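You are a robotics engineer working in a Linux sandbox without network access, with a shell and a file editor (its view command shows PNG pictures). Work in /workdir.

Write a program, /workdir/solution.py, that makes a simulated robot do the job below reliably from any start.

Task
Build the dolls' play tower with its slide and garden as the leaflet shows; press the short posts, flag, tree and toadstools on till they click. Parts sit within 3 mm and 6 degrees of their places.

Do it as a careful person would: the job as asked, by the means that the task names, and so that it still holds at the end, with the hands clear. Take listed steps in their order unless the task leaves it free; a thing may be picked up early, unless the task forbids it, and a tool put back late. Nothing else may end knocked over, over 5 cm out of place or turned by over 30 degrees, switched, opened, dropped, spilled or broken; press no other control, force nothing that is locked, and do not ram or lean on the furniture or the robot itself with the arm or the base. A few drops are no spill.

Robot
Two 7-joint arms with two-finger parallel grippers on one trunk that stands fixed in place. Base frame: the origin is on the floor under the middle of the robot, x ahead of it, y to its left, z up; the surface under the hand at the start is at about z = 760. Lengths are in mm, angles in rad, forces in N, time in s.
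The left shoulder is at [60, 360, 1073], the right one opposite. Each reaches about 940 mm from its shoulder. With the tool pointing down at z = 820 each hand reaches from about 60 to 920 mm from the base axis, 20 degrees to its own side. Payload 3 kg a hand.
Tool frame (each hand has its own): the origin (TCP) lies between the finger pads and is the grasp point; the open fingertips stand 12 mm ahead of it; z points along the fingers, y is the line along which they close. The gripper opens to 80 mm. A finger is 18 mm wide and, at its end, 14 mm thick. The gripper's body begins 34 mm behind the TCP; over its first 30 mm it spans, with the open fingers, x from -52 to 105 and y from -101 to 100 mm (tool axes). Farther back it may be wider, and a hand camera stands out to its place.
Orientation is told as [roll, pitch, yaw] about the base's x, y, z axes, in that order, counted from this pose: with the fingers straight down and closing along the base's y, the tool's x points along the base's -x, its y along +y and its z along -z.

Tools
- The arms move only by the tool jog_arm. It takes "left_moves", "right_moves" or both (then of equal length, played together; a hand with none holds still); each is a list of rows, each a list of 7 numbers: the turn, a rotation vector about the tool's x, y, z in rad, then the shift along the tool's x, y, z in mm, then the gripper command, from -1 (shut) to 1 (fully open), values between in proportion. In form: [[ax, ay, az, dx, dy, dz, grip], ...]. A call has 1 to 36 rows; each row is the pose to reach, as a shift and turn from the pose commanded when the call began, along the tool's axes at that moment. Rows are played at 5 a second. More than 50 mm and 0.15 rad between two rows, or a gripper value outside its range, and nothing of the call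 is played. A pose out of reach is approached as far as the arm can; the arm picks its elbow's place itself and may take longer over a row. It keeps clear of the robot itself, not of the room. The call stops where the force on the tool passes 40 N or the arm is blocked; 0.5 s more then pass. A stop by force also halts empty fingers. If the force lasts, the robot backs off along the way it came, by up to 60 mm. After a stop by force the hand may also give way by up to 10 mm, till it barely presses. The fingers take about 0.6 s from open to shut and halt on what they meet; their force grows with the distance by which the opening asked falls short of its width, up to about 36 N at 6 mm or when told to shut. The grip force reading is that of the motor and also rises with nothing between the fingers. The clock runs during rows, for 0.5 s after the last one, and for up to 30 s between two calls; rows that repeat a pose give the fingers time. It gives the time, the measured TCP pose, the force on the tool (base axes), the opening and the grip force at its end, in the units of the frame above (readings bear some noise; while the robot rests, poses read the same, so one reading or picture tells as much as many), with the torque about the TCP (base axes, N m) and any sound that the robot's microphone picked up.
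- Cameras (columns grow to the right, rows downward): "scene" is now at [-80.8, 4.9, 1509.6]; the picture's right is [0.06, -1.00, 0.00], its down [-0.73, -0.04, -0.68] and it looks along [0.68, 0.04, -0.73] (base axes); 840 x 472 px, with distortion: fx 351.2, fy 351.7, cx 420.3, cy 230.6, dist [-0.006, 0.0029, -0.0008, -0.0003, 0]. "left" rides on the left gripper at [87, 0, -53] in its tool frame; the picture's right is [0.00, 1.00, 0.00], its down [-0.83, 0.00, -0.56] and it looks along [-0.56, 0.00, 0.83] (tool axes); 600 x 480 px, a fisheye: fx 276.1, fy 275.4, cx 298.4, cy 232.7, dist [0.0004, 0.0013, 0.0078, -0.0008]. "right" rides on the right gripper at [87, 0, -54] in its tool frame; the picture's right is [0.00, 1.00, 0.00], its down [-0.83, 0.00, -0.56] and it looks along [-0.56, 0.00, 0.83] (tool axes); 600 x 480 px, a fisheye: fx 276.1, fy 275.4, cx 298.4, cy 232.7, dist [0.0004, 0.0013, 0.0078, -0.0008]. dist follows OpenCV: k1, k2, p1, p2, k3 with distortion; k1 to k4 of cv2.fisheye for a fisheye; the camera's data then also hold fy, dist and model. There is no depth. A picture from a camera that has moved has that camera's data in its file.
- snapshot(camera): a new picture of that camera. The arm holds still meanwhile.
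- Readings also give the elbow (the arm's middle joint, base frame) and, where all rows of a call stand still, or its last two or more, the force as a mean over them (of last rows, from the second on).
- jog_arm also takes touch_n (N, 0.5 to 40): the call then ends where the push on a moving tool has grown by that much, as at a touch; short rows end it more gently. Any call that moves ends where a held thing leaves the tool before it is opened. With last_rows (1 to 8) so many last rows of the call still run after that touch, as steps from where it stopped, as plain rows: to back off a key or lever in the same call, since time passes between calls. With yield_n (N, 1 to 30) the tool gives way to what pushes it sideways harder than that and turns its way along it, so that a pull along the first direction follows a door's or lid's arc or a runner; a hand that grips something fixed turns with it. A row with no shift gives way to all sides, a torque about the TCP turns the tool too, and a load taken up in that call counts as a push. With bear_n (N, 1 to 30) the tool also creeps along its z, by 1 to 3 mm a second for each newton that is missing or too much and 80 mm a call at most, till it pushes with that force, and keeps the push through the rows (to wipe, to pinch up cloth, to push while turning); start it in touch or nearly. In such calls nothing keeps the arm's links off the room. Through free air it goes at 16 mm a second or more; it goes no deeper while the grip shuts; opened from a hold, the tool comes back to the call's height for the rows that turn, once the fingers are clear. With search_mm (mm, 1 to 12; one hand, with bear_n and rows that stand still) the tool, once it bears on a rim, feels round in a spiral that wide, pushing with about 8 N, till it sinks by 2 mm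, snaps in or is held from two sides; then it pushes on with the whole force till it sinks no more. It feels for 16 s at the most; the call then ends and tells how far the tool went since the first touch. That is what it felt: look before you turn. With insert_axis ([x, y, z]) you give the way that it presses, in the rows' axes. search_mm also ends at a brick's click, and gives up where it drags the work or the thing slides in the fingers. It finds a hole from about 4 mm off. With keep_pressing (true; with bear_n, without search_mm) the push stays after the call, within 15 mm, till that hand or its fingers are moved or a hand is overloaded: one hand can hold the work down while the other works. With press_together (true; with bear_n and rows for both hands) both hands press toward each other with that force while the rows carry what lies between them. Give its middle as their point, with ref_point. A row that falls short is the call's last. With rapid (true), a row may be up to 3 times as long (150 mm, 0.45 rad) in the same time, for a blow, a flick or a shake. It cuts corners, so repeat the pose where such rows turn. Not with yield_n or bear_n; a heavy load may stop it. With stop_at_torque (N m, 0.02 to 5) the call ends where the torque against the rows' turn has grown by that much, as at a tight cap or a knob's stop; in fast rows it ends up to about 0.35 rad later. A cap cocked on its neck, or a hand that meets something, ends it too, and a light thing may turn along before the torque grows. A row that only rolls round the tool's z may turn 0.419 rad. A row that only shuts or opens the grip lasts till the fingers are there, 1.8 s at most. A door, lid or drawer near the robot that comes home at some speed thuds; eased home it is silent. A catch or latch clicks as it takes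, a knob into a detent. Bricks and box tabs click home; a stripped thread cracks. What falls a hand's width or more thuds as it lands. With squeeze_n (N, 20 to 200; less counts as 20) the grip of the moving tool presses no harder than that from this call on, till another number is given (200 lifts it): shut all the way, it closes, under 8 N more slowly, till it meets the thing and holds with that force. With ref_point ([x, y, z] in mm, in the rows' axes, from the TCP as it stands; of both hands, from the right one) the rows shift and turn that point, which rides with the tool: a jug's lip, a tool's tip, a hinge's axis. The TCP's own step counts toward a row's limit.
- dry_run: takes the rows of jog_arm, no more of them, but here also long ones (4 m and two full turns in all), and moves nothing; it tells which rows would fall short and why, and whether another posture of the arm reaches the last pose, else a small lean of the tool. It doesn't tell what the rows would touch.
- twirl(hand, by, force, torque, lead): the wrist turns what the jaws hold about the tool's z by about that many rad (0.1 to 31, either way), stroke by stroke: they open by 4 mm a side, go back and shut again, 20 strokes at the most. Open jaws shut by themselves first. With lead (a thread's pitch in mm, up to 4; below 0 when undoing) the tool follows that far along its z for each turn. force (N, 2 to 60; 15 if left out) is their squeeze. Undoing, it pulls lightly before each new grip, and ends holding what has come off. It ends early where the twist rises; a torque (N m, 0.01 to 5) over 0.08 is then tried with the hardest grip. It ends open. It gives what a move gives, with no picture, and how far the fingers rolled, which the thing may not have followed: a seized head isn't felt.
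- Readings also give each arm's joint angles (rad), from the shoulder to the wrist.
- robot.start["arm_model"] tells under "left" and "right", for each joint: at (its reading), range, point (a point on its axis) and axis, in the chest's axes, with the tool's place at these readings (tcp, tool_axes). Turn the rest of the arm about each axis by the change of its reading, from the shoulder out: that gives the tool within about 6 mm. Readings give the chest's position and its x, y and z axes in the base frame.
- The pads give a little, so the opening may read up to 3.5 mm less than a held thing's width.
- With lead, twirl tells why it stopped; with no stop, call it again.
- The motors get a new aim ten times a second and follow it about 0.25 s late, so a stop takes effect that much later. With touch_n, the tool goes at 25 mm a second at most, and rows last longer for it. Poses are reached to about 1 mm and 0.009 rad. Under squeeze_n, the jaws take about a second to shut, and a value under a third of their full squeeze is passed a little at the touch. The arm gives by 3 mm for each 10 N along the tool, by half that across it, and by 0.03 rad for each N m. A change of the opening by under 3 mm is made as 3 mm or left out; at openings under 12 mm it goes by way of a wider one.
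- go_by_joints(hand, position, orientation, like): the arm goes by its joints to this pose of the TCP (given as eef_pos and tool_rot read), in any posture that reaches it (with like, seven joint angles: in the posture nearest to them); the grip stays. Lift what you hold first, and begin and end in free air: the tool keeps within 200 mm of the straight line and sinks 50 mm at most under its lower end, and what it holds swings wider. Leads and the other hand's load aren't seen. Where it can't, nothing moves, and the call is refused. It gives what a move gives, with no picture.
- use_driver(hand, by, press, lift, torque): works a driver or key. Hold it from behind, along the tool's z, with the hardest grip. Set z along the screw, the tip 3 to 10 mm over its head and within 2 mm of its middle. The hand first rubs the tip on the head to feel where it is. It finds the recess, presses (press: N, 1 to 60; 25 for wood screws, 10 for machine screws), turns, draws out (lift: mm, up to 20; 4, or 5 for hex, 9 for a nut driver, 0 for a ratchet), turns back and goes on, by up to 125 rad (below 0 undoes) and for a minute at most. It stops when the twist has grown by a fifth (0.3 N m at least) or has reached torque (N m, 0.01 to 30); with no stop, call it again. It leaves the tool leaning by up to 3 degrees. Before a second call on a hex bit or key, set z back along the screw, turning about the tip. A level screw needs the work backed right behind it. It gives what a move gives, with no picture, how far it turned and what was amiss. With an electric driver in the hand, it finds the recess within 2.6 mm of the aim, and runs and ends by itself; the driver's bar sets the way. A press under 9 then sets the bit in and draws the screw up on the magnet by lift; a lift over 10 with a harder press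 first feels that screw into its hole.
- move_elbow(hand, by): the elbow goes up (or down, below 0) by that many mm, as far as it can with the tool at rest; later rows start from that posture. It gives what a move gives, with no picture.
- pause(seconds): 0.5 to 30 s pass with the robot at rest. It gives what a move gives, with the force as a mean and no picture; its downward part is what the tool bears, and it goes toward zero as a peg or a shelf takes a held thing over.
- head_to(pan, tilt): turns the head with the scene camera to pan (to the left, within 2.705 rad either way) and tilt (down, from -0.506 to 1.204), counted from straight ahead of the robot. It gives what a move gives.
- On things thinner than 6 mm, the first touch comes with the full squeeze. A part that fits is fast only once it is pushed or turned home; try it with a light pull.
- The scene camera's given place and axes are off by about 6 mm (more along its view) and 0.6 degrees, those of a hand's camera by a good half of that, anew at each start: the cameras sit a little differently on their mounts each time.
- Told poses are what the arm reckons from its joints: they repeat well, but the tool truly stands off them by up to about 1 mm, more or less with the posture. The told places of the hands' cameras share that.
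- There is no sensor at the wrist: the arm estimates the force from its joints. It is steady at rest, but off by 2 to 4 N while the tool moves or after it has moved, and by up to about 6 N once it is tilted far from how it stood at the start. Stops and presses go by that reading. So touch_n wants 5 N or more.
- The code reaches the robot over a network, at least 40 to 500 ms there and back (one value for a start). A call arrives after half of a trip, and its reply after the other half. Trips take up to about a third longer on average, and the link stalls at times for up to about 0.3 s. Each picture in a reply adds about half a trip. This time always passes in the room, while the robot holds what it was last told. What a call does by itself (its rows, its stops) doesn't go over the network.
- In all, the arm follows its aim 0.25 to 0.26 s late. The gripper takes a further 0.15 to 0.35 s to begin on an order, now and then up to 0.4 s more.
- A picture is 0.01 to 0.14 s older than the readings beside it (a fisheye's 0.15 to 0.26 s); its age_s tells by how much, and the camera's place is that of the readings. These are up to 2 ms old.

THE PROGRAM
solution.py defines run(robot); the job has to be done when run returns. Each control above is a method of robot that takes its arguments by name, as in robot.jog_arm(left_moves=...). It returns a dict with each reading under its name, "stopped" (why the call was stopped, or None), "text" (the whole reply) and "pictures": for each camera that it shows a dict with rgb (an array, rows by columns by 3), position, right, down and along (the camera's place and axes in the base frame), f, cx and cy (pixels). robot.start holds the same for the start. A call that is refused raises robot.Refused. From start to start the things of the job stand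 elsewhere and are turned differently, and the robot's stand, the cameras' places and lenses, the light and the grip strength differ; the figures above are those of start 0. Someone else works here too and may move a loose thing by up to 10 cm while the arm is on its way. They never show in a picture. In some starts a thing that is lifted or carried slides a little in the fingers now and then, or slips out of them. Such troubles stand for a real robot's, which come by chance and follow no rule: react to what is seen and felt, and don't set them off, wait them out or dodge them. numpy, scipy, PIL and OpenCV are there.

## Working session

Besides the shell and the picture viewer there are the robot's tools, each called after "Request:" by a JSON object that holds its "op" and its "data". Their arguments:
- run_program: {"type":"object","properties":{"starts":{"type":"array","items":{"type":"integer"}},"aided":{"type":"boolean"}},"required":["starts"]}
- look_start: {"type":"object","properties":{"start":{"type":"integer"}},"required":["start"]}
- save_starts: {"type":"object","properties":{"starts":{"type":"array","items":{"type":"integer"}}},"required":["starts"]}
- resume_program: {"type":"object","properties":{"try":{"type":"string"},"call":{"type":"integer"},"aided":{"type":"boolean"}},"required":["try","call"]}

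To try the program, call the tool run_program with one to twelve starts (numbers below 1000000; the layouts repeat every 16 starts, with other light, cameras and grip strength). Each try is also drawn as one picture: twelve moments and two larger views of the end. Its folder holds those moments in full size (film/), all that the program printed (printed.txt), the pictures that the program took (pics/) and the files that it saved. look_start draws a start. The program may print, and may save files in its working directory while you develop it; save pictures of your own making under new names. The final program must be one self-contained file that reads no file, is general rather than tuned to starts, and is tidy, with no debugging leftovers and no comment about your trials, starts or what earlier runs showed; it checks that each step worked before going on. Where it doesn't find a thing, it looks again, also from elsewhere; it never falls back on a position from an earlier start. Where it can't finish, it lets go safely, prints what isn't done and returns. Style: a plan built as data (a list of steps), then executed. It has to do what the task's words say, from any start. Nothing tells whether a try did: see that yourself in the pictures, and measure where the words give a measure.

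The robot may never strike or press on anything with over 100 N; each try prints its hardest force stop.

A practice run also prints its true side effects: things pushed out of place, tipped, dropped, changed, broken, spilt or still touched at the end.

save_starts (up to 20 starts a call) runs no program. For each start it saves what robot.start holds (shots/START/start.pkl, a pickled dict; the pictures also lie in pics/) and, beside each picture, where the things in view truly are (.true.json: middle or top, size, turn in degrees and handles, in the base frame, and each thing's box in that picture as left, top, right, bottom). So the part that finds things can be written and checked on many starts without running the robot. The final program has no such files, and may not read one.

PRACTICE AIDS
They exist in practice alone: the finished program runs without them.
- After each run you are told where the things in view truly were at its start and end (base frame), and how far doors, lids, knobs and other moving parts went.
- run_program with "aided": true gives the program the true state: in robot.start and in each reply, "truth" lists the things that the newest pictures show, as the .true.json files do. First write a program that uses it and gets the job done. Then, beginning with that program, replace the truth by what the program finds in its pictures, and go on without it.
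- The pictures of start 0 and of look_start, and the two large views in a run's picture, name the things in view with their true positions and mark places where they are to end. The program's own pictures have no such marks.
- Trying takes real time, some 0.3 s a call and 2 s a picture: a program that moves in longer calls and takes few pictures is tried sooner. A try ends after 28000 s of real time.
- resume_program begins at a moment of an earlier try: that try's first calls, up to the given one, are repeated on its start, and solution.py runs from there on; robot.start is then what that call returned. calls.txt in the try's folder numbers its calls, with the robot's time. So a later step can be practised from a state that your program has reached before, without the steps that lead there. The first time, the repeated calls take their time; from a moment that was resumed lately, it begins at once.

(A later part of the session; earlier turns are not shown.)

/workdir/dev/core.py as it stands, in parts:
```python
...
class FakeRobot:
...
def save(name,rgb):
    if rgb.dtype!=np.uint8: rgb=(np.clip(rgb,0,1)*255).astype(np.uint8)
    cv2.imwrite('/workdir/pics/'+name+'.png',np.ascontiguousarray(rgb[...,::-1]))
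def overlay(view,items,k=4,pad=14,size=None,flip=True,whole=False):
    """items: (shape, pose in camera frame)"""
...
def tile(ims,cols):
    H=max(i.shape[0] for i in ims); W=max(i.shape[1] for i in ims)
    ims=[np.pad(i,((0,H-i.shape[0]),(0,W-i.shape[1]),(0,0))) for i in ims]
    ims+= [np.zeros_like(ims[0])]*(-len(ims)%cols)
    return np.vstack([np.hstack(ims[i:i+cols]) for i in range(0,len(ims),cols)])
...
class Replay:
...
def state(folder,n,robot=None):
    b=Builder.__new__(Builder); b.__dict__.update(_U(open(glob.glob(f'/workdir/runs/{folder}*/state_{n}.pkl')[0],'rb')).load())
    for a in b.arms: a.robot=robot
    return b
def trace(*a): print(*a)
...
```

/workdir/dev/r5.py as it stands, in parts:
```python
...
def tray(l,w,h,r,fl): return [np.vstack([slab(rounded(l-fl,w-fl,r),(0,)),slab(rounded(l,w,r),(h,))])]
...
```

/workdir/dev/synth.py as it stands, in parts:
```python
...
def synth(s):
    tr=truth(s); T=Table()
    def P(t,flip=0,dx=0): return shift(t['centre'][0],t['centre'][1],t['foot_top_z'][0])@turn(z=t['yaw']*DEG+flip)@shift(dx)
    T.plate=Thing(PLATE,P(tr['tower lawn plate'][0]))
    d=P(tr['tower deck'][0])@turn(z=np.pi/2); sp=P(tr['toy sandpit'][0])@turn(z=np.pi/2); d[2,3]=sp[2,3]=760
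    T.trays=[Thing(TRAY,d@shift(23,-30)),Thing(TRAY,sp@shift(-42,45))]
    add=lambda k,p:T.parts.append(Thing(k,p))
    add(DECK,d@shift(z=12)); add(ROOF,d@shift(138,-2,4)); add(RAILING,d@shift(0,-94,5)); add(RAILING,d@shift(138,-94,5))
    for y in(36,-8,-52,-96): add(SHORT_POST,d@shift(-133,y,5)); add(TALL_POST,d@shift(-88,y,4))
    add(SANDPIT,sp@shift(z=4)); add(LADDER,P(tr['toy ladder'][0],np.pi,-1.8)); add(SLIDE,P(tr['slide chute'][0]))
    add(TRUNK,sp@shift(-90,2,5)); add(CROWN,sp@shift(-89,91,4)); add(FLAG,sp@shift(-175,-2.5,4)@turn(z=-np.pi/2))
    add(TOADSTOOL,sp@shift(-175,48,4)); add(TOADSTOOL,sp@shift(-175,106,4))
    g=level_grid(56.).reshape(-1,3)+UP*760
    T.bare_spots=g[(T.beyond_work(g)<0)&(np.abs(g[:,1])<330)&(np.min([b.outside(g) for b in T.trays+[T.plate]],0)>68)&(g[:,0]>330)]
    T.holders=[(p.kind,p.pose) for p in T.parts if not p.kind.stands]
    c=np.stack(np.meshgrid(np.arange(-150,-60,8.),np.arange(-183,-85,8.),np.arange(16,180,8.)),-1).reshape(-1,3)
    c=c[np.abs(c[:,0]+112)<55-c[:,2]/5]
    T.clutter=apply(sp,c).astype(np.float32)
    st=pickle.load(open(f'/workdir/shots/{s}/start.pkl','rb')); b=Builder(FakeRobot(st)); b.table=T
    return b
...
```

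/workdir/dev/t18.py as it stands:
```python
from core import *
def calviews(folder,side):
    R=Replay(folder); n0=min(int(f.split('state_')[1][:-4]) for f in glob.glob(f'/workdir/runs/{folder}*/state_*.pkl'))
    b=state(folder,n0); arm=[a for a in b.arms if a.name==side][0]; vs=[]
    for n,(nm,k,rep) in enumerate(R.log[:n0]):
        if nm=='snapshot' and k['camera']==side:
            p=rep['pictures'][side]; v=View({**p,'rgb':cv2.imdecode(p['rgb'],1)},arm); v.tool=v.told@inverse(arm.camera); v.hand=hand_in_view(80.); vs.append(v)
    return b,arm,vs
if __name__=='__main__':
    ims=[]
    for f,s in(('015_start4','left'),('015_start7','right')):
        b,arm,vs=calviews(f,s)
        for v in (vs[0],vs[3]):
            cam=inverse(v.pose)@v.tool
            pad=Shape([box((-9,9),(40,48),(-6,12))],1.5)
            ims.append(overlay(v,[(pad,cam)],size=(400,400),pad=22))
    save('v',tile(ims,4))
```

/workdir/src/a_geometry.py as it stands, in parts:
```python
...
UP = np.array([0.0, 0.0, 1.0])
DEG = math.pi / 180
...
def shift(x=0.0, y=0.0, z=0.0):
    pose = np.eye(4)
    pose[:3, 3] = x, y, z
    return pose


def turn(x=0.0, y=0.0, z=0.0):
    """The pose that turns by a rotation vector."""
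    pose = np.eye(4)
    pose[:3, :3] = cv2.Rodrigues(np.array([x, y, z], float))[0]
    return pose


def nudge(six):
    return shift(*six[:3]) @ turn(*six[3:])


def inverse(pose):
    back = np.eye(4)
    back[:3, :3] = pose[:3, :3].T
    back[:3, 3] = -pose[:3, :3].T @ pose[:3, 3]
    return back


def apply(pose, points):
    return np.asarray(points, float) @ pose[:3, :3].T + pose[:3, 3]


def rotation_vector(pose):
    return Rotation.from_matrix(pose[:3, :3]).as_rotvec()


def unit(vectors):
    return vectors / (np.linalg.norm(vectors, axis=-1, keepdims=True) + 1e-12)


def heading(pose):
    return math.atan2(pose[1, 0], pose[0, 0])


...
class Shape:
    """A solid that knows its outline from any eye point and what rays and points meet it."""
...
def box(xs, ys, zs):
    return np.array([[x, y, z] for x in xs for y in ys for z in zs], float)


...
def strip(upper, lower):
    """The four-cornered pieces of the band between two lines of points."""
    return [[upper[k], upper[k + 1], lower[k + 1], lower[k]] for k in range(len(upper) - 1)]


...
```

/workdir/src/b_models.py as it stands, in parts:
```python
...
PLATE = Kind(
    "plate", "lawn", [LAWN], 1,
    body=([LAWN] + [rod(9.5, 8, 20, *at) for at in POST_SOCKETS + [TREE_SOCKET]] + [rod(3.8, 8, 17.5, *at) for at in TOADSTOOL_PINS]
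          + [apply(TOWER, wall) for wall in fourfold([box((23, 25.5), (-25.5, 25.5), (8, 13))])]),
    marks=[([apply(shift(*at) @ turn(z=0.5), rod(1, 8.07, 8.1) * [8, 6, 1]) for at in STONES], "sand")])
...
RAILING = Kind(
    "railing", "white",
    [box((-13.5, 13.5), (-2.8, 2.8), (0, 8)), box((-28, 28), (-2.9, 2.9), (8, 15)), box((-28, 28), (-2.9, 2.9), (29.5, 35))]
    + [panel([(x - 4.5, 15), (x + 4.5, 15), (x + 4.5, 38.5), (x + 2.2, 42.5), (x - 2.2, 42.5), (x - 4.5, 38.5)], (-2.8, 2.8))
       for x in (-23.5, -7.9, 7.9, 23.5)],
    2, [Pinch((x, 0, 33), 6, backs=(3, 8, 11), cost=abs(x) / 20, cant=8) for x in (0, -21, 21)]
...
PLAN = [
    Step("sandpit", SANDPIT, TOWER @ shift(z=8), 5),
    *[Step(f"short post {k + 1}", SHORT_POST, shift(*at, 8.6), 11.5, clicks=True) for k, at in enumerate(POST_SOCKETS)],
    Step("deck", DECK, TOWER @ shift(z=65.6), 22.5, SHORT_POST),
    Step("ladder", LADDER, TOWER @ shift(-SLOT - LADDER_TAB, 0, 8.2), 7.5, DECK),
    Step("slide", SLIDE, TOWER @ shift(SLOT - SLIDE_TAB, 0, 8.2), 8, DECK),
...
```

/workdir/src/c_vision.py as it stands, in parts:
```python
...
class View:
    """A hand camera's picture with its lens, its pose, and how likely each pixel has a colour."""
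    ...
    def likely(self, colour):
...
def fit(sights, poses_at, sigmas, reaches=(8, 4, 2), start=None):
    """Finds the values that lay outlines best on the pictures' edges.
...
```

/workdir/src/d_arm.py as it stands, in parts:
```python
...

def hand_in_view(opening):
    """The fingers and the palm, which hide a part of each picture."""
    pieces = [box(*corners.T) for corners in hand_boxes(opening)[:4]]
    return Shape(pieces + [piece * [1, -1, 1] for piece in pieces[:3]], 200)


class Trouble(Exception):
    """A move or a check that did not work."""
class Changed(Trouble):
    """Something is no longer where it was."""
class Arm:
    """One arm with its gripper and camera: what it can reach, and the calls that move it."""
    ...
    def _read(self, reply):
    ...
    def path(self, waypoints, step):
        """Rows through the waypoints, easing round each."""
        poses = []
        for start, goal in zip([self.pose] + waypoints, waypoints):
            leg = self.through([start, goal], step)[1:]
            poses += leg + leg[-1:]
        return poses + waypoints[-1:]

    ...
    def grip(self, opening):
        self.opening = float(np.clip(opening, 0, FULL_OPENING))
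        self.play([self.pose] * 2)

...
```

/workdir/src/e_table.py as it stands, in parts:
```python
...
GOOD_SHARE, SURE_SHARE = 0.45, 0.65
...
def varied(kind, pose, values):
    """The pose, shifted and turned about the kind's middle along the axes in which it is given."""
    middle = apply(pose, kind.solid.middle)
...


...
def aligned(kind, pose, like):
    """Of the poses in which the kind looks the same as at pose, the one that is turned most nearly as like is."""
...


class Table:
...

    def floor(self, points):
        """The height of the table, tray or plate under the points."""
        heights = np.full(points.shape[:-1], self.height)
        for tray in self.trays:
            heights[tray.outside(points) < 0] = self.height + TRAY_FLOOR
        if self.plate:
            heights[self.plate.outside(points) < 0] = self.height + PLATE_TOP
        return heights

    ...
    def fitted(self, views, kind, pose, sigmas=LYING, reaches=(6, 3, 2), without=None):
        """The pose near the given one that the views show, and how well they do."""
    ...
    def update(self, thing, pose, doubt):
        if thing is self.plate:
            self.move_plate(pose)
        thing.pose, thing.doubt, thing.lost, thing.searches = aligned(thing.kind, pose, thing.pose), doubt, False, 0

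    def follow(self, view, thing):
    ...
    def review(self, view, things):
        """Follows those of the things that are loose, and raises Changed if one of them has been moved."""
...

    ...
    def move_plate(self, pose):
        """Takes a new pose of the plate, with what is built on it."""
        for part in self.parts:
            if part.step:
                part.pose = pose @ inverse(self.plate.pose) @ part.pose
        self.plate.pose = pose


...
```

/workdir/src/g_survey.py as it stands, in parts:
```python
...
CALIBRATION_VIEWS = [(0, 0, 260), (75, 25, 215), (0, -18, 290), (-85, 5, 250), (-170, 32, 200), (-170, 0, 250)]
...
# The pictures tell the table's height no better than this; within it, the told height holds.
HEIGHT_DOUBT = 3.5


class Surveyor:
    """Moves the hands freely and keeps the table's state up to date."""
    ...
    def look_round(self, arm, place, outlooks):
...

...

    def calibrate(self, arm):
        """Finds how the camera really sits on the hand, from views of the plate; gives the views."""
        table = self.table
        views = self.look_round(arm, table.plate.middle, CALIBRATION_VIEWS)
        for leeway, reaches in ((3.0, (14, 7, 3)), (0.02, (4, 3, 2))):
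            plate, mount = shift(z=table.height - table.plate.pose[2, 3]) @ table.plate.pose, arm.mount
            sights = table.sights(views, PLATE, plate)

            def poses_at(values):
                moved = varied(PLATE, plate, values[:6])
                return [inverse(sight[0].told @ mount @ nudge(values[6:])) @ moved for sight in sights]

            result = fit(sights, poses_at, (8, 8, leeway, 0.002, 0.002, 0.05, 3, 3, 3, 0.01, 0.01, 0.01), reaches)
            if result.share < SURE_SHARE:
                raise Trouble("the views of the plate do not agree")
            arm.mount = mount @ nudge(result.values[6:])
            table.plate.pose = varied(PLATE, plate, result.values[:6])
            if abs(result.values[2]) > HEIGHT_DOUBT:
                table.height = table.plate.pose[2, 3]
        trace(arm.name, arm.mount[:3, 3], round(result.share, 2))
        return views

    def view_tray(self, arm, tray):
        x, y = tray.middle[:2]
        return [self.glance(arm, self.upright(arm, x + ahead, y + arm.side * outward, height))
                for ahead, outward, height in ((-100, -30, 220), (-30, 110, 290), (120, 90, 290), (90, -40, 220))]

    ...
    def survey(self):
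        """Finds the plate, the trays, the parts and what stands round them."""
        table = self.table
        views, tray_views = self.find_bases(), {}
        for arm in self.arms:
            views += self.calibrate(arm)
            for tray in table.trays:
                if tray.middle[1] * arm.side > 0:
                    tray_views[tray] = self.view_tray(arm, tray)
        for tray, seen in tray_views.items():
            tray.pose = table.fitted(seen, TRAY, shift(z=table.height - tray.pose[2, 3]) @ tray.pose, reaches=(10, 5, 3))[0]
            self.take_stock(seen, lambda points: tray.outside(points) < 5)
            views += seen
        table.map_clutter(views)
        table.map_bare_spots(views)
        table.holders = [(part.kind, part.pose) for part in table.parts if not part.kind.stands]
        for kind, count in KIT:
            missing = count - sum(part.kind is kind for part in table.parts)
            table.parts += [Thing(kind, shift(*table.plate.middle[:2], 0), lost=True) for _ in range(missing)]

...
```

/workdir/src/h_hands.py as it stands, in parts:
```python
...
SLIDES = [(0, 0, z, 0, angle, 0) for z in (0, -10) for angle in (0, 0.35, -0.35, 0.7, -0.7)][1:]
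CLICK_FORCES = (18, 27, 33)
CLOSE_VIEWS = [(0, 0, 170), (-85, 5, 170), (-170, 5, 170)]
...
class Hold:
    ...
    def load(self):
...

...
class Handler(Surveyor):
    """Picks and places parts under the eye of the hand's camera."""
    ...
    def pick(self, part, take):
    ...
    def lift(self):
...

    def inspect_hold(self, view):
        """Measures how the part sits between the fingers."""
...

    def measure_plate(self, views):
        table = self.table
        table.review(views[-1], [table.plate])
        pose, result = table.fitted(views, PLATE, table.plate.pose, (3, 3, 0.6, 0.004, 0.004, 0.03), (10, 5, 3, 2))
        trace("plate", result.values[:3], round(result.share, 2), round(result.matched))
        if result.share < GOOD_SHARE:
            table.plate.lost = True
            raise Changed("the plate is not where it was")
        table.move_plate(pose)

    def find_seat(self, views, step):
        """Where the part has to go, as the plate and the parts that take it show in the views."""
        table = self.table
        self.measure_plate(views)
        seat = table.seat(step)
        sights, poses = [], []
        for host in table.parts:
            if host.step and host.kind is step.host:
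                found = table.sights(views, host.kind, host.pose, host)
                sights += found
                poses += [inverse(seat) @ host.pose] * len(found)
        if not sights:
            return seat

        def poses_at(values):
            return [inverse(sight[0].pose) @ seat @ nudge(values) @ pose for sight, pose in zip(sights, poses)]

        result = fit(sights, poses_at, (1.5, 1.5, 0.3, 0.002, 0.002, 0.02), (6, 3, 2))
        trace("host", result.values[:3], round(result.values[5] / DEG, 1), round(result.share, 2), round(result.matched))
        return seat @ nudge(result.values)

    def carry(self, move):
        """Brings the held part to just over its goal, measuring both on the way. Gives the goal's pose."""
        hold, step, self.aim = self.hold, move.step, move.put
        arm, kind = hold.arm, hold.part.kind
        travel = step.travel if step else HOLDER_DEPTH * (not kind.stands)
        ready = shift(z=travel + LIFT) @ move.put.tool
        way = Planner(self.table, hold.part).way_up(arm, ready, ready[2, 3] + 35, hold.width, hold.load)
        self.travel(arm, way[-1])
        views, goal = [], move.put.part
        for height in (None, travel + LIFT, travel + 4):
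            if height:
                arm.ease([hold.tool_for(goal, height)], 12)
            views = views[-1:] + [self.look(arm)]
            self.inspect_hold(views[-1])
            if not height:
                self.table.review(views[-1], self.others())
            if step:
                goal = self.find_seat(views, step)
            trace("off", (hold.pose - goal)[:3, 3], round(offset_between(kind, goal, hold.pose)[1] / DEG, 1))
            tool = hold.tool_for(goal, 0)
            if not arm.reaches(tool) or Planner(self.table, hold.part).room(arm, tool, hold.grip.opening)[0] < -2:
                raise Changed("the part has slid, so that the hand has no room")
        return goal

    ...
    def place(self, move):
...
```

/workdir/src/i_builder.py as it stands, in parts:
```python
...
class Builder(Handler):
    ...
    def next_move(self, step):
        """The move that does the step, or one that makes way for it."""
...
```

View /workdir/pics/v.png

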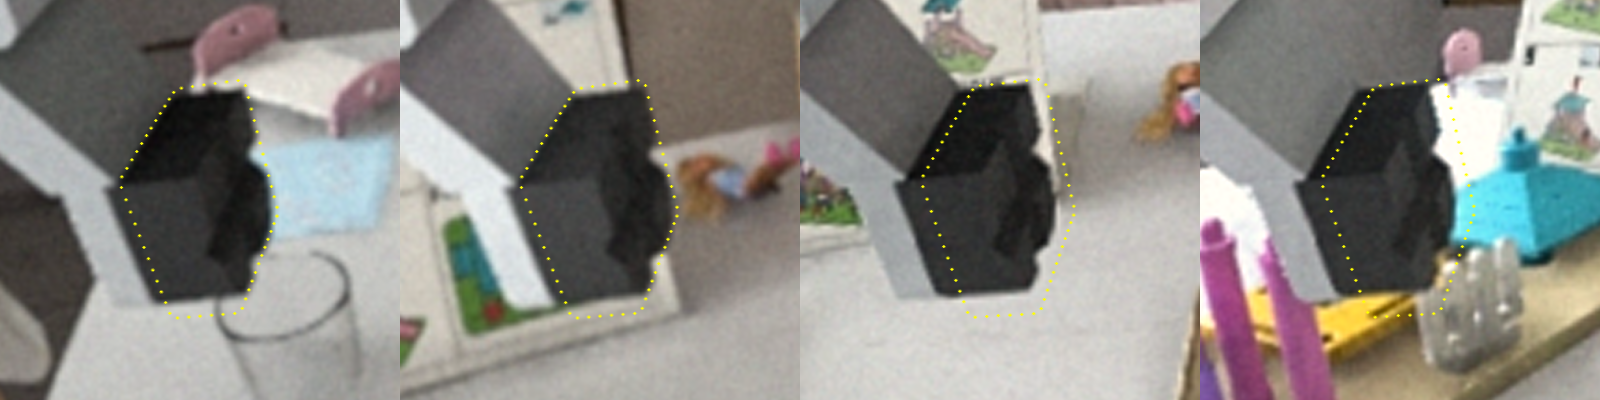

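```bash
cd /workdir/dev; cat > t19.py <<'E'
from t18 import *
C=np.array([0,44.5,2.3]); H=np.array([9,4.5,8.3])
pads=[Shape([box((-9,9),(s*40,s*49),(-6,10.6))],1.0) for s in(1,-1)]
def dims(v,s):
    m=np.array([1,s,1]); A=np.diag([*(1+v[3:]/H),1]); return shift(*(C+v[:3])*m)@A@shift(*-C*m)
out=[]
for s in range(16):
    st=pickle.load(open(f'/workdir/shots/{s}/start.pkl','rb'))
    for side in('left','right'):
        arm=Arm(FakeRobot(st),side); v=View(st['pictures'][side],arm)
        sights=[(v,p,'dark',[]) for p in pads]
        f=lambda x:[inverse(arm.camera@nudge(x[6:]))@dims(x[:6],k) for k in(1,-1)]
        r=fit(sights,f,(1e-3,1e-3,1e-3,1,1,1,4,4,4,.006,.006,.006),(20,12,6,3,2))
        cam=inverse(arm.camera@nudge(r.values[6:])); d=apply(arm.camera@cam,C*[1,0,1])-C*[1,0,1]
        out.append([*d,*r.values[3:6],r.share])
out=np.array(out); g=out[:,6]>.5
print(g.sum(),out[g].mean(0),out[g].std(0))
res=[]
for f_ in('015_start0','015_start4','015_start7','015_start9'):
  for side in('left','right'):
    b,arm,vs=calviews(f_,side); T=b.table
    k=[i for i,v in enumerate(vs) if abs(v.tool[2,3]-1090)>3 or abs(v.tool[2,2]+1)>1e-3][0]
    vs=vs[k:k+6]; plate=T.plate.pose; T.parts=[]
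    sights=T.sights(vs,PLATE,plate); n=len(sights); idx=[vs.index(s[0]) for s in sights]
    sights+=[(v,p,'dark',[]) for v in vs for p in pads]
    m0=arm.mount; st=np.zeros(15+36); st[6:9]=m0[:3,3]; st[9:12]=rotation_vector(m0)
    def f(x):
        mount=nudge(x[6:12]); pl=varied(PLATE,plate,[x[12],x[13],0,0,0,x[14]])
        cams=[inverse(v.tool@nudge(x[15+6*i:21+6*i])@arm.camera@mount)@pl for i,v in enumerate(vs)]
        return [cams[i] for i in idx]+[inverse(arm.camera@mount)@dims(x[:6],k) for k in(1,-1)]*6
    r=fit(sights,f,[3,1,3,1,1,1,3,3,4,.006,.006,.006,5,5,.05]+[.7,.7,.7,.002,.002,.002]*6,(10,6,3,2),st)
    nu=r.values[15:].reshape(6,6)
    print(f_,side,'dims',r.values[:6],'mount',r.values[6:9],r.values[9:12]/DEG,'was',m0[:3,3],rotation_vector(m0)/DEG,round(r.share,2),nu.std(0)[:3],nu.std(0)[3:]/DEG)
    res.append(r.values[:6])
print(np.mean(res,0),np.std(res,0))
E
python t19.py | sed 's/  */ /g; s/\[ /[/g'
```

```text
32 [0.78 -0.71 -0.77 0.47 -0.18 -1.31 0.7 ] [2.87 1.94 2.79 0.08 0.22 0.07 0.02]
015_start0 left dims [0.92 0.47 -1.26 0.61 -0.29 -1.34] mount [-0.29 2.31 0.03] [-0.05 -0.02 -0.05] was [0.62 2.07 0.16] [-0.12 -0.23 0.33] 0.87 [0.28 0.13 0.31] [0.02 0.05 0.04]
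015_start0 right dims [-0.49 0.16 -0.76 0.67 -0.27 -1.27] mount [0.46 -2.58 -1.07] [0.14 -0.09 -0.01] was [2.59 -2.43 -1.01] [0.18 -0.46 0.5 ] 0.85 [0.26 0.25 0.15] [0.03 0.02 0.03]
015_start4 left dims [1.3 0.31 -0.82 0.62 -0.21 -1.29] mount [1.9 0.73 -1.53] [-0.27 -0.09 0.18] was [1.65 0.13 -1.55] [-0.42 -0.15 0.64] 0.9 [0.28 0.15 0.27] [0.05 0.04 0.06]
015_start4 right dims [-0.25 0.27 -0.43 0.61 -0.24 -1.21] mount [-0.3 -1.32 2.06] [-0.43 0.12 0.13] was [1.06 -0.52 2.17] [-0.27 0. -0.32] 0.89 [0.44 0.21 0.22] [0.04 0.03 0.02]
015_start7 left dims [0.32 0.26 -1.08 0.63 -0.24 -1.32] mount [1.54 4.25 3.7 ] [0. -0.02 0.27] was [0.03 4.04 3.94] [-0.04 0.21 0.13] 0.84 [0.26 0.26 0.46] [0.03 0.03 0.03]
015_start7 right dims [-0.12 0.57 -0.05 0.77 -0.18 -1.23] mount [2.28 0.32 -1.18] [0.11 0.66 -0.31] was [4.24 1.51 -1.2 ] [0.36 0.4 -0.39] 0.85 [0.27 0.3 0.19] [0.05 0.02 0.04]
015_start9 left dims [0.26 0.42 -0.85 0.59 -0.2 -1.24] mount [-0.74 -0.47 0.78] [0.35 0.19 0.11] was [-2.79 -0.1 0.69] [0.43 0.58 -0.52] 0.83 [0.25 0.33 0.31] [0.04 0.04 0.02]
015_start9 right dims [0.52 0.26 -1.2 0.63 -0.17 -1.16] mount [-1.53 -0.03 4.36] [-0.01 0.55 0.11] was [0.04 -0.24 4.39] [-0.04 0.26 0.78] 0.81 [0.26 0.1 0.28] [0.04 0.02 0.03]
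[0.31 0.34 -0.8 0.64 -0.22 -1.26] [0.56 0.12 0.38 0.05 0.04 0.05]
```

```bash
cd /workdir; cat > dev/ed.py <<'E'
def sub(f,a,b):
    f='/workdir/src/'+f if '/' not in f else f
    s=open(f).read(); assert a in s,(f,a); open(f,'w').write(s.replace(a,b,1))
def span(f,a,b,new):
    f='/workdir/src/'+f
    s=open(f).read(); i=s.index(a); j=s.index(b,i) if b else len(s); open(f,'w').write(s[:i]+new+s[j:])
E
cd dev; python - <<'E'
from ed import *
sub('d_arm.py','''def hand_in_view(''','''# The dark pads as they show with the fingers wide open.
OPEN_PADS = [Shape([box((-9.3, 9.9), (side * 40.55, side * 49.1), (-5.5, 8.5))]) for side in (1, -1)]


def hand_in_view(''')
span('g_survey.py','    def calibrate(','    def view_tray','''    def calibrate(self, arm, views):
        """Finds how the camera really sits on the hand, from the finger pads and the plate in these views."""
        table = self.table
        for leeway, reaches in ((3.0, (20, 12, 6, 3)), (0.02, (4, 3, 2))):
            plate, mount = table.level(table.plate.pose), arm.mount
            sights = table.sights(views, PLATE, plate)
            pads = [(view, pad, "dark", []) for view in views for pad in OPEN_PADS]

            def poses_at(values):
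                camera, moved = arm.camera @ mount @ nudge(values[:6]), varied(PLATE, plate, values[6:12])
                slack = dict(zip(views, values[12:].reshape(-1, 6)))
                seen = {view: inverse(view.tool @ nudge(slack[view]) @ camera) @ moved for view in views}
                return [seen[sight[0]] for sight in sights] + [inverse(camera)] * len(pads)

            sigmas = (3, 3, 4, 0.007, 0.007, 0.007) + (8, 8, leeway, 0.001, 0.001, 0.05) + POSTURE_SLACK * len(views)
            result = fit(sights + pads, poses_at, sigmas, reaches)
            if result.share < SURE_SHARE:
                raise Trouble("the views of the plate do not agree")
            arm.mount = mount @ nudge(result.values[:6])
            table.plate.pose = varied(PLATE, plate, result.values[6:12])
            if abs(result.values[8]) > HEIGHT_DOUBT:
                table.height = table.plate.pose[2, 3]
        trace(arm.name, arm.mount[:3, 3], rotation_vector(arm.mount) / DEG, round(result.share, 2), table.plate.pose[:3, 3])

''')
sub('g_survey.py','''            views += self.calibrate(arm)
''','''            views += self.look_round(arm, table.plate.middle, CALIBRATION_VIEWS)
            self.calibrate(arm, views[-len(CALIBRATION_VIEWS):])
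''')
sub('g_survey.py','''HEIGHT_DOUBT = 3.5
''','''HEIGHT_DOUBT = 3.5
# How far the tool may truly stand from its told pose.
POSTURE_SLACK = (0.6, 0.6, 0.6, 0.0015, 0.0015, 0.0015)
''')
sub('g_survey.py','''shift(z=table.height - tray.pose[2, 3]) @ tray.pose,''','''table.level(tray.pose),''')
sub('e_table.py','''    def floor(self, points):''','''    def level(self, pose):
        """The pose that lies flat on the table where the given one does."""
        return shift(*pose[:2, 3], self.height) @ turn(z=heading(pose))

    def floor(self, points):''')
sub('e_table.py','''        if thing is self.plate:
            self.move_plate(pose)
        thing.pose, thing.doubt, thing.lost, thing.searches = aligned(thing.kind, pose, thing.pose), doubt, False, 0
''','''        thing.doubt, thing.lost, thing.searches = doubt, False, 0
        if thing is self.plate:
            self.move_plate(pose)
        else:
            thing.pose = aligned(thing.kind, pose, thing.pose)
''')
sub('e_table.py','''with what is built on it."""
''','''with what is built on it."""
        pose = self.level(pose)
''')
span('h_hands.py','    def measure_plate','    def carry(','''    def measure_plate(self, views):
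        """Brings the plate's pose up to date. Gives the shift by which the views show it off that level pose."""
        table = self.table
        table.review(views[-1], [table.plate])
        pose, result = table.fitted(views, PLATE, table.plate.pose, PLATE_SEEN, (10, 5, 3, 2))
        trace("plate", result.values[:3], result.values[3:] / DEG, round(result.share, 2), round(result.matched))
        if result.share < GOOD_SHARE:
            table.plate.lost = True
            raise Changed("the plate is not where it was")
        table.move_plate(pose)
        return pose @ inverse(table.plate.pose)

    def find_seat(self, views, step):
        """Where the part has to go, as the plate and the parts that take it show in the views."""
        table = self.table
        seat = self.measure_plate(views) @ table.seat(step)
        sights, poses = [], []
        for host in table.parts:
            if host.step and host.kind is step.host:
                found = table.sights(views, host.kind, host.pose, host)
                sights += found
                poses += [inverse(table.seat(step)) @ host.pose] * len(found)
        if not sights:
            return seat

        def poses_at(values):
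            return [inverse(sight[0].pose) @ seat @ nudge(values) @ pose for sight, pose in zip(sights, poses)]

        result = fit(sights, poses_at, HOST_SEEN, (10, 6, 3, 2))
        trace("host", result.values[:3], result.values[3:] / DEG, round(result.share, 2), round(result.matched))
        return seat @ nudge(result.values)

''')
sub('h_hands.py','CLICK_FORCES =','''# How far the plate, and the parts that take another, may show from their poses.
PLATE_SEEN = (4, 4, 0.5, 0.002, 0.002, 0.03)
HOST_SEEN = (1.5, 1.5, 0.5, 0.004, 0.004, 0.02)
CLICK_FORCES =''')
E
cat > ev.py <<'E'
# scores seat and hold estimates on recorded insertions
from core import *
import core,re
from t18 import calviews
core.trace=lambda *a:None
def mounts(folder):
    f=f'/tmp/mounts_{folder}.pkl'
    if not os.path.exists(f):
        o={}
        for side in('left','right'):
            b,arm,vs=calviews(folder,side); b.table.parts=[]; arm.mount=np.eye(4)
            k=[i for i,v in enumerate(vs) if abs(v.tool[2,3]-1090)>3 or abs(v.tool[2,2]+1)>1e-3][0]
            b.calibrate(arm,vs[k:k+6]); o[side]=arm.mount; print(side,arm.mount[:3,3],rotation_vector(arm.mount)/DEG,b.table.plate.pose[:3,3])
        pickle.dump(o,open(f,'wb'))
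    return pickle.load(open(f,'rb'))
class Done(BaseException): pass
def cases(folder):
    L=open(f'/workdir/runs/{folder}/trace.txt').read().split('\n'); out=[]; cur=None
    for l in L:
        m=re.match(r'\[(\d+)\] (\S+)(.*)',l)
        if not m: continue
        n,w=int(m[1]),m[2]
        if w=='state': cur=dict(n=n,name=m[3].strip(),ok=True,moves=0)
        elif cur is None: continue
        elif w=='==': cur['moves']+=1; cur['ok']&=cur['name'] in m[3] and 'None' not in m[3]
        elif w in('TROUBLE','locate'): cur['ok']=False
        elif w=='sunk': cur['sunk']=n; cur.setdefault('first',n)
        elif w=='placed' and cur['ok'] and 'sunk' in cur: out.append(cur); cur=None
    return out
def gather(folder,new=True):
    """the views, hold and table just before each insertion"""
    R=Replay(folder); M=mounts(folder); out=[]
    for c in cases(folder):
        b=state(folder,c['n'],R); R.n=c['n']; got={'views':[]}
        mv=b.next_move([s for s in PLAN if s.name==c['name']][0])
        if new:
            for a in b.arms: a.mount=M[a.name]
            b.table.move_plate(b.table.plate.pose)
        _i,_l,_e,_r=Handler.insert,Arm.look,Arm.expect,Table.review
        def ins(self,*a): raise Done()
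        def look(self): v=_l(self); got['views'].append(v); return v
        Handler.insert=ins; Arm.look=look; Arm.expect=lambda *a:None; Table.review=lambda *a:None
        try:
            b.pick(mv.part,mv.take); got['inside']=b.hold.inside.copy(); b.lift(); b.place(mv)
        except Done:
            arm=mv.take.arm; arm._read(R.log[c['first']-1][2]); first=arm.pose; arm._read(R.log[c['sunk']-1][2])
            yield c['name'],b,mv,got['views'][-3:],got['inside'],first,arm.pose
        except (Trouble,R.End) as e: pass
        finally: Handler.insert,Arm.look,Arm.expect,Table.review=_i,_l,_e,_r
def estimate(b,mv,views,inside):
    b.hold.inside=inside
    for k,v in enumerate(views):
        b.hold.arm.pose=v.tool; b.inspect_hold(v); seat=b.find_seat(views[max(k-1,0):k+1],mv.step)
    return seat
if __name__=='__main__':
  for folder in sys.argv[1:]:
    for name,b,mv,views,inside,first,last in gather(folder):
        seat=estimate(b,mv,views,inside); h=b.hold
        d=(last@h.inside-seat)[:3,3]; ax=unit(last[:3,0]*[1,1,0]); ay=np.cross(UP,ax)
        print(f'{folder[4:]} {name:13s}{h.arm.name[0]} err cam-x {d@ax:5.1f} side {d@ay:5.1f} z {d[2]:5.1f} | first z {(first@h.inside-seat)[2,3]:5.1f} | hold',(inverse(h.grip.frame)@inverse(inside)@h.inside@h.grip.frame)[:3,3].round(1),(rotation_vector(inverse(inside)@h.inside)/DEG).round(0))
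E
(python ev.py 015_start7 > /tmp/e7 2>&1 &  python ev.py 015_start4 015_start0 > /tmp/e4 2>&1; wait); cat /tmp/e7 /tmp/e4 | sed 's/  */ /g; s/\[ /[/g; s/err cam-x//; s/side//; s/first z//; s/start//'
```

```text
left [1.68 4.03 3.81] [-0.02 -0.08 0.3 ] [613.6 -60.63 760. ]
right [2.12 0.79 -1.53] [0.2 0.73 -0.33] [614. -58.32 760. ]
7 short post 2 r  1.0  0.6 z 1.0 |  7.7 | hold [0.1 0. -0.7] [-1. -3. -0.]
7 short post 3 r  -0.4  -0.0 z 1.3 |  8.5 | hold [0.4 -0.1 -0.1] [-1. -2. -0.]
7 short post 4 l  0.8  -0.1 z 1.9 |  1.9 | hold [-0.2 0.1 -0.5] [-0. -3. -0.]
7 deck l  -0.1  -0.5 z -0.2 |  -0.2 | hold [0.1 -0.3 -0.3] [-0. 1. -1.]
7 ladder r  0.8  1.1 z 2.2 |  9.3 | hold [-1.7 0.2 1.4] [0. 2. 1.]
7 slide r  0.1  0.9 z 0.9 |  0.9 | hold [-1.6 0.7 -0.3] [1. 1. -0.]
7 railing 1 l  2.2  0.7 z 1.5 |  9.0 | hold [-1.3 0. 1.3] [-0. 0. -0.]
7 railing 2 l  -7.2  0.4 z 6.7 |  6.7 | hold [-0.9 0.1 0.7] [-0. 1. -1.]
7 tall post 1 l  0.4  -0.1 z -0.3 |  -0.3 | hold [-1.1 0.1 -0.1] [-0. -0. -0.]
7 tall post 2 r  -0.1  0.8 z -0.5 |  -0.5 | hold [-0.9 -0.2 1.1] [0. 2. -0.]
7 tall post 3 l  0.4  -0.3 z -0.3 |  -0.3 | hold [-0.1 0. -0. ] [0. -1. 0.]
7 tall post 4 l  0.4  -0.5 z 0.0 |  0.0 | hold [0.4 0.1 -0.1] [0. -0. 0.]
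7 roof l  -0.1  -0.9 z 0.2 |  0.2 | hold [0.1 0.2 0. ] [-0. 0. 0.]
7 trunk r  0.1  -0.4 z 0.9 |  9.8 | hold [0.6 -0.3 -0.2] [-0. -2. -0.]
7 toadstool 1 l  1.6  0.2 z 0.2 |  6.8 | hold [0.7 0.2 -1. ] [0. 1. 0.]
7 toadstool 2 l  1.2  -0.0 z 0.2 |  6.6 | hold [0.5 0.3 -0.8] [0. 0. -0.]
left [2.1 1.8 -1.09] [-0.09 -0.16 0.24] [628.86 -60.37 760. ]
right [-0.38 -1.81 1.48] [-0.53 0.17 0.12] [630.21 -58.71 760. ]
4 short post 2 l  1.2  -0.4 z 1.1 |  8.6 | hold [-0.9 0.2 -0.8] [0. -2. -0.]
4 short post 3 l  0.7  0.4 z 0.6 |  7.8 | hold [-0.3 0.2 -0.7] [1. -3. -0.]
4 short post 4 r  -0.3  0.4 z 1.5 |  1.5 | hold [0.5 0. -0.4] [-0. -2. -0.]
4 deck l  -0.9  0.1 z -1.8 |  -1.8 | hold [-1.1 -0.5 -0.7] [-0. 0. 0.]
4 slide r  9.2  -0.2 z -5.2 |  1.3 | hold [-8.9 0.2 -7. ] [-0. -1. 0.]
4 railing 2 l  2.2  -0.4 z 0.5 |  7.8 | hold [-3.2 0.2 0.6] [-0. -1. -0.]
4 tall post 1 r  -0.2  0.5 z -0.8 |  -0.8 | hold [-2.8 -0.1 -0.1] [-0. 0. -0.]
4 tall post 2 l  0.4  -0.7 z -0.6 |  -0.6 | hold [-1.4 0.1 -0.7] [-0. -0. -0.]
4 tall post 3 l  0.4  -1.3 z -1.1 |  -1.1 | hold [-1.4 0.1 -0.6] [-0. -1. -0.]
4 tall post 4 l  -1.2  0.2 z -1.4 |  -1.4 | hold [-0.2 0.2 0.3] [0. -0. -0.]
4 roof l  -1.6  0.2 z -1.5 |  -1.5 | hold [-0.2 0.1 -1.4] [0. 0. 0.]
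4 trunk r  1.0  0.0 z 0.4 |  9.0 | hold [0.6 0.1 0.2] [1. -1. -0.]
4 toadstool 1 r  0.6  0.9 z 0.1 |  5.9 | hold [0.6 0.1 -0.2] [-0. 1. -0.]
4 crown r  -0.2  -0.2 z 1.3 |  9.3 | hold [0. 0.3 -0.3] [-0. -3. 0.]
left [-0.12 2.82 0.84] [0.06 -0.08 0. ] [540.74 107.49 760. ]
right [0.41 -3.63 -1.67] [-0.04 -0.07 -0.04] [543.8 108.28 760. ]
0 short post 1 l  1.0  -0.1 z 1.4 |  8.7 | hold [-0.5 0. -0.9] [-1. -2. -0.]
0 short post 2 r  -0.4  -0.9 z 1.8 |  1.8 | hold [0.6 -0. 0.3] [-0. -1. -0.]
0 ladder l  0.5  -0.4 z 0.9 |  7.7 | hold [-1.3 0.2 0.2] [1. -0. 0.]
0 railing 1 l  1.2  -0.9 z 1.9 |  8.8 | hold [-2.4 -0. 1.4] [0. 1. -0.]
```

```bash
cd /workdir/runs; t(){ awk -v a=$2 -v b=$3 '{n=substr($1,2)+0} n>=a&&n<=b' $1/trace.txt | grep -v "plate \[" | sed 's/  */ /g; s/\[ /[/g' | cut -c1-150; }; grep "railing" 015_start4/trace.txt | grep -v placed | sed 's/  */ /g; s/\[ /[/g' | cut -c1-150 | head -24; echo; grep "railing" 015_start0/trace.txt | grep -v placed | sed 's/  */ /g; s/\[ /[/g' | cut -c1-150 | head -32
```

```text
[134] unsure railing 0.45 163 10
[250] moved railing [-1.12 66.96 0.1 ] 0.01 0.92 8
[274] state railing 1
[274] == railing railing 1 left 0 1 (0, 0, 33) 0.2
[285] == railing railing 1 left 16 16 (0, 0, 33) 0.5
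[294] == railing railing 1 left 16 16 (0, 0, 33) 0.6
[298] unsure railing 0.43 390 6
[298] TROUBLE the railing does not show clearly
[306] locate railing [686. 123. 766.] 0 0.65 381 [686. 191. 756.] 1 0.63 368 [686. 123. 765.] 0 0.62 363 [686. 191. 756.] 1 0.63 368 [659. 127. 792.] 
[306] == railing railing 1 left 16 16 (0, 0, 33) 2.4
[331] state railing 2
[331] == railing railing 2 left 11 8 (0, 0, 33) 6.1

[142] moved railing [68.36 65.67 -0. ] 0.43 0.99 12
[142] TROUBLE not where it was: railing
[165] moved railing [-66.85 -69.12 0.06] 0.43 0.67 12
[165] TROUBLE not where it was: railing
[198] moved railing [42.83 -20.16 0.07] 0.35 0.97 10
[198] TROUBLE not where it was: railing
[247] unsure railing 0.02 300 7
[247] TROUBLE not where it was: railing
[271] locate railing [637. 274. 766.] 0 0.54 301 [637. 274. 765.] 0 0.54 299
[271] state railing 1
[271] == railing railing 1 left 0 1 (0, 0, 33) 0.3
[273] unsure railing 0.36 267 6
[273] unsure railing 0.44 79 5
[296] state railing 2
[296] == railing railing 2 left 0 1 (0, 0, 33) 1.7
[298] unsure railing 0.36 420 6
[300] TROUBLE the railing does not show clearly
[308] locate railing [775. 274. 765.] 0 0.48 340 [775. 274. 765.] 0 0.47 334 [659. 281. 792.] 90 0.46 307 [638. 396. 807.] 180 0.48 230
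[308] == railing railing 2 left 0 1 (0, 0, 33) 1.7
[323] => railing 2 0.1
[331] => railing 2 3.0
[365] locate railing
[371] locate railing
[377] locate railing
[383] locate railing [639. 345. 765.] 0 0.56 493 [639. 345. 764.] 0 0.58 501 [638. 345. 806.] 180 0.61 496
```

```bash
cd /workdir/dev; cat >> core.py <<'E'
def views_of(folder,calls,n=None):
    """the recorded views at these calls, with the builder of the last state before the first"""
    ns=sorted(int(f.split('state_')[1][:-4]) for f in glob.glob(f'/workdir/runs/{folder}*/state_*.pkl'))
    b=state(folder,n or max([k for k in ns if k<=calls[0]] or ns[:1])); R=Replay(folder); base=ns[0] if R.start.get('clock',1)>0.5 else 0; out=[]
    for c in calls:
        nm,k,rep=R.log[c-1-base]; arm=[a for a in b.arms if a.name==k['camera']][0]; p=rep['pictures'][arm.name]
        w=next((r[arm.name+'_width'] for _,_,r in R.log[c-1-base::-1] if arm.name+'_width' in r),80.)
        v=View({**p,'rgb':cv2.imdecode(p['rgb'],1)},arm); v.tool=v.told@inverse(arm.camera); v.hand=hand_in_view(w); out.append(v)
    return b,out
def both(v,kind,pose,size=(330,330),pad=30):
    import copy
    it=[(kind.looks[0][0],inverse(v.pose)@pose)]; w=copy.copy(v); w.rgb=np.repeat(v.likely(kind.colour)[...,None],3,2)*.7
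    return [overlay(v,it,size=size,pad=pad),overlay(w,it,size=size,pad=pad)]
E
cat > t20.py <<'E'
from core import *
ims=[]
b,vs=views_of('015_start4',[250,276,278])
for v in vs[:2]: ims+=both(v,RAILING,shift(688,191,765))
b,vs=views_of('015_start0',[298,300])
for v in vs: ims+=both(v,RAILING,shift(776,275,765))
b,vs=views_of('015_start0',[142,383])
ims+=both(vs[0],RAILING,shift(638,274,765),pad=60)
ims+=both(vs[1],RAILING,shift(639,345,765),pad=40)
save('v',tile(ims,4))
E
python t20.py
```

```text
Traceback (most recent call last):
  File "/workdir/dev/t20.py", line 3, in <module>
    b,vs=views_of('015_start4',[250,276,278])
         ~~~~~~~~^^^^^^^^^^^^^^^^^^^^^^^^^^^^
  File "/workdir/dev/core.py", line 107, in views_of
    nm,k,rep=R.log[c-1-base]; arm=[a for a in b.arms if a.name==k['camera']][0]; p=rep['pictures'][arm.name]
                                                                ~^^^^^^^^^^
KeyError: 'camera'
```

View /workdir/pics/v.png

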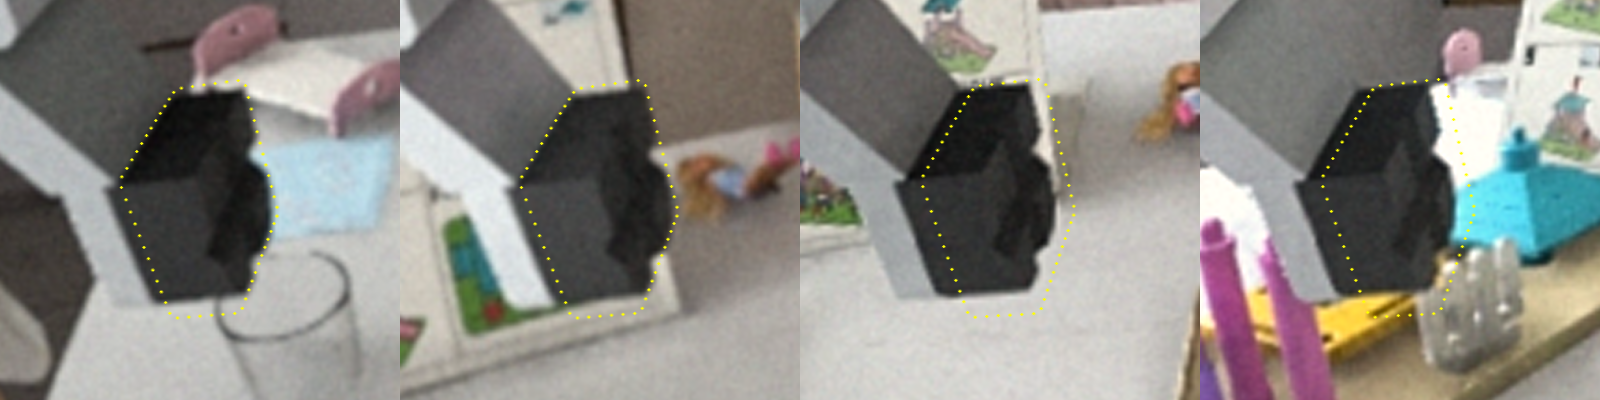

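```bash
cd /workdir/dev; sed -i "s/^        nm,k,rep=R.log\[c-1-base\]; arm=/        while R.log[c-1-base][0]!='snapshot': c+=1\n        nm,k,rep=R.log[c-1-base]; arm=/" core.py; python t20.py
```

```text
(no output)
```

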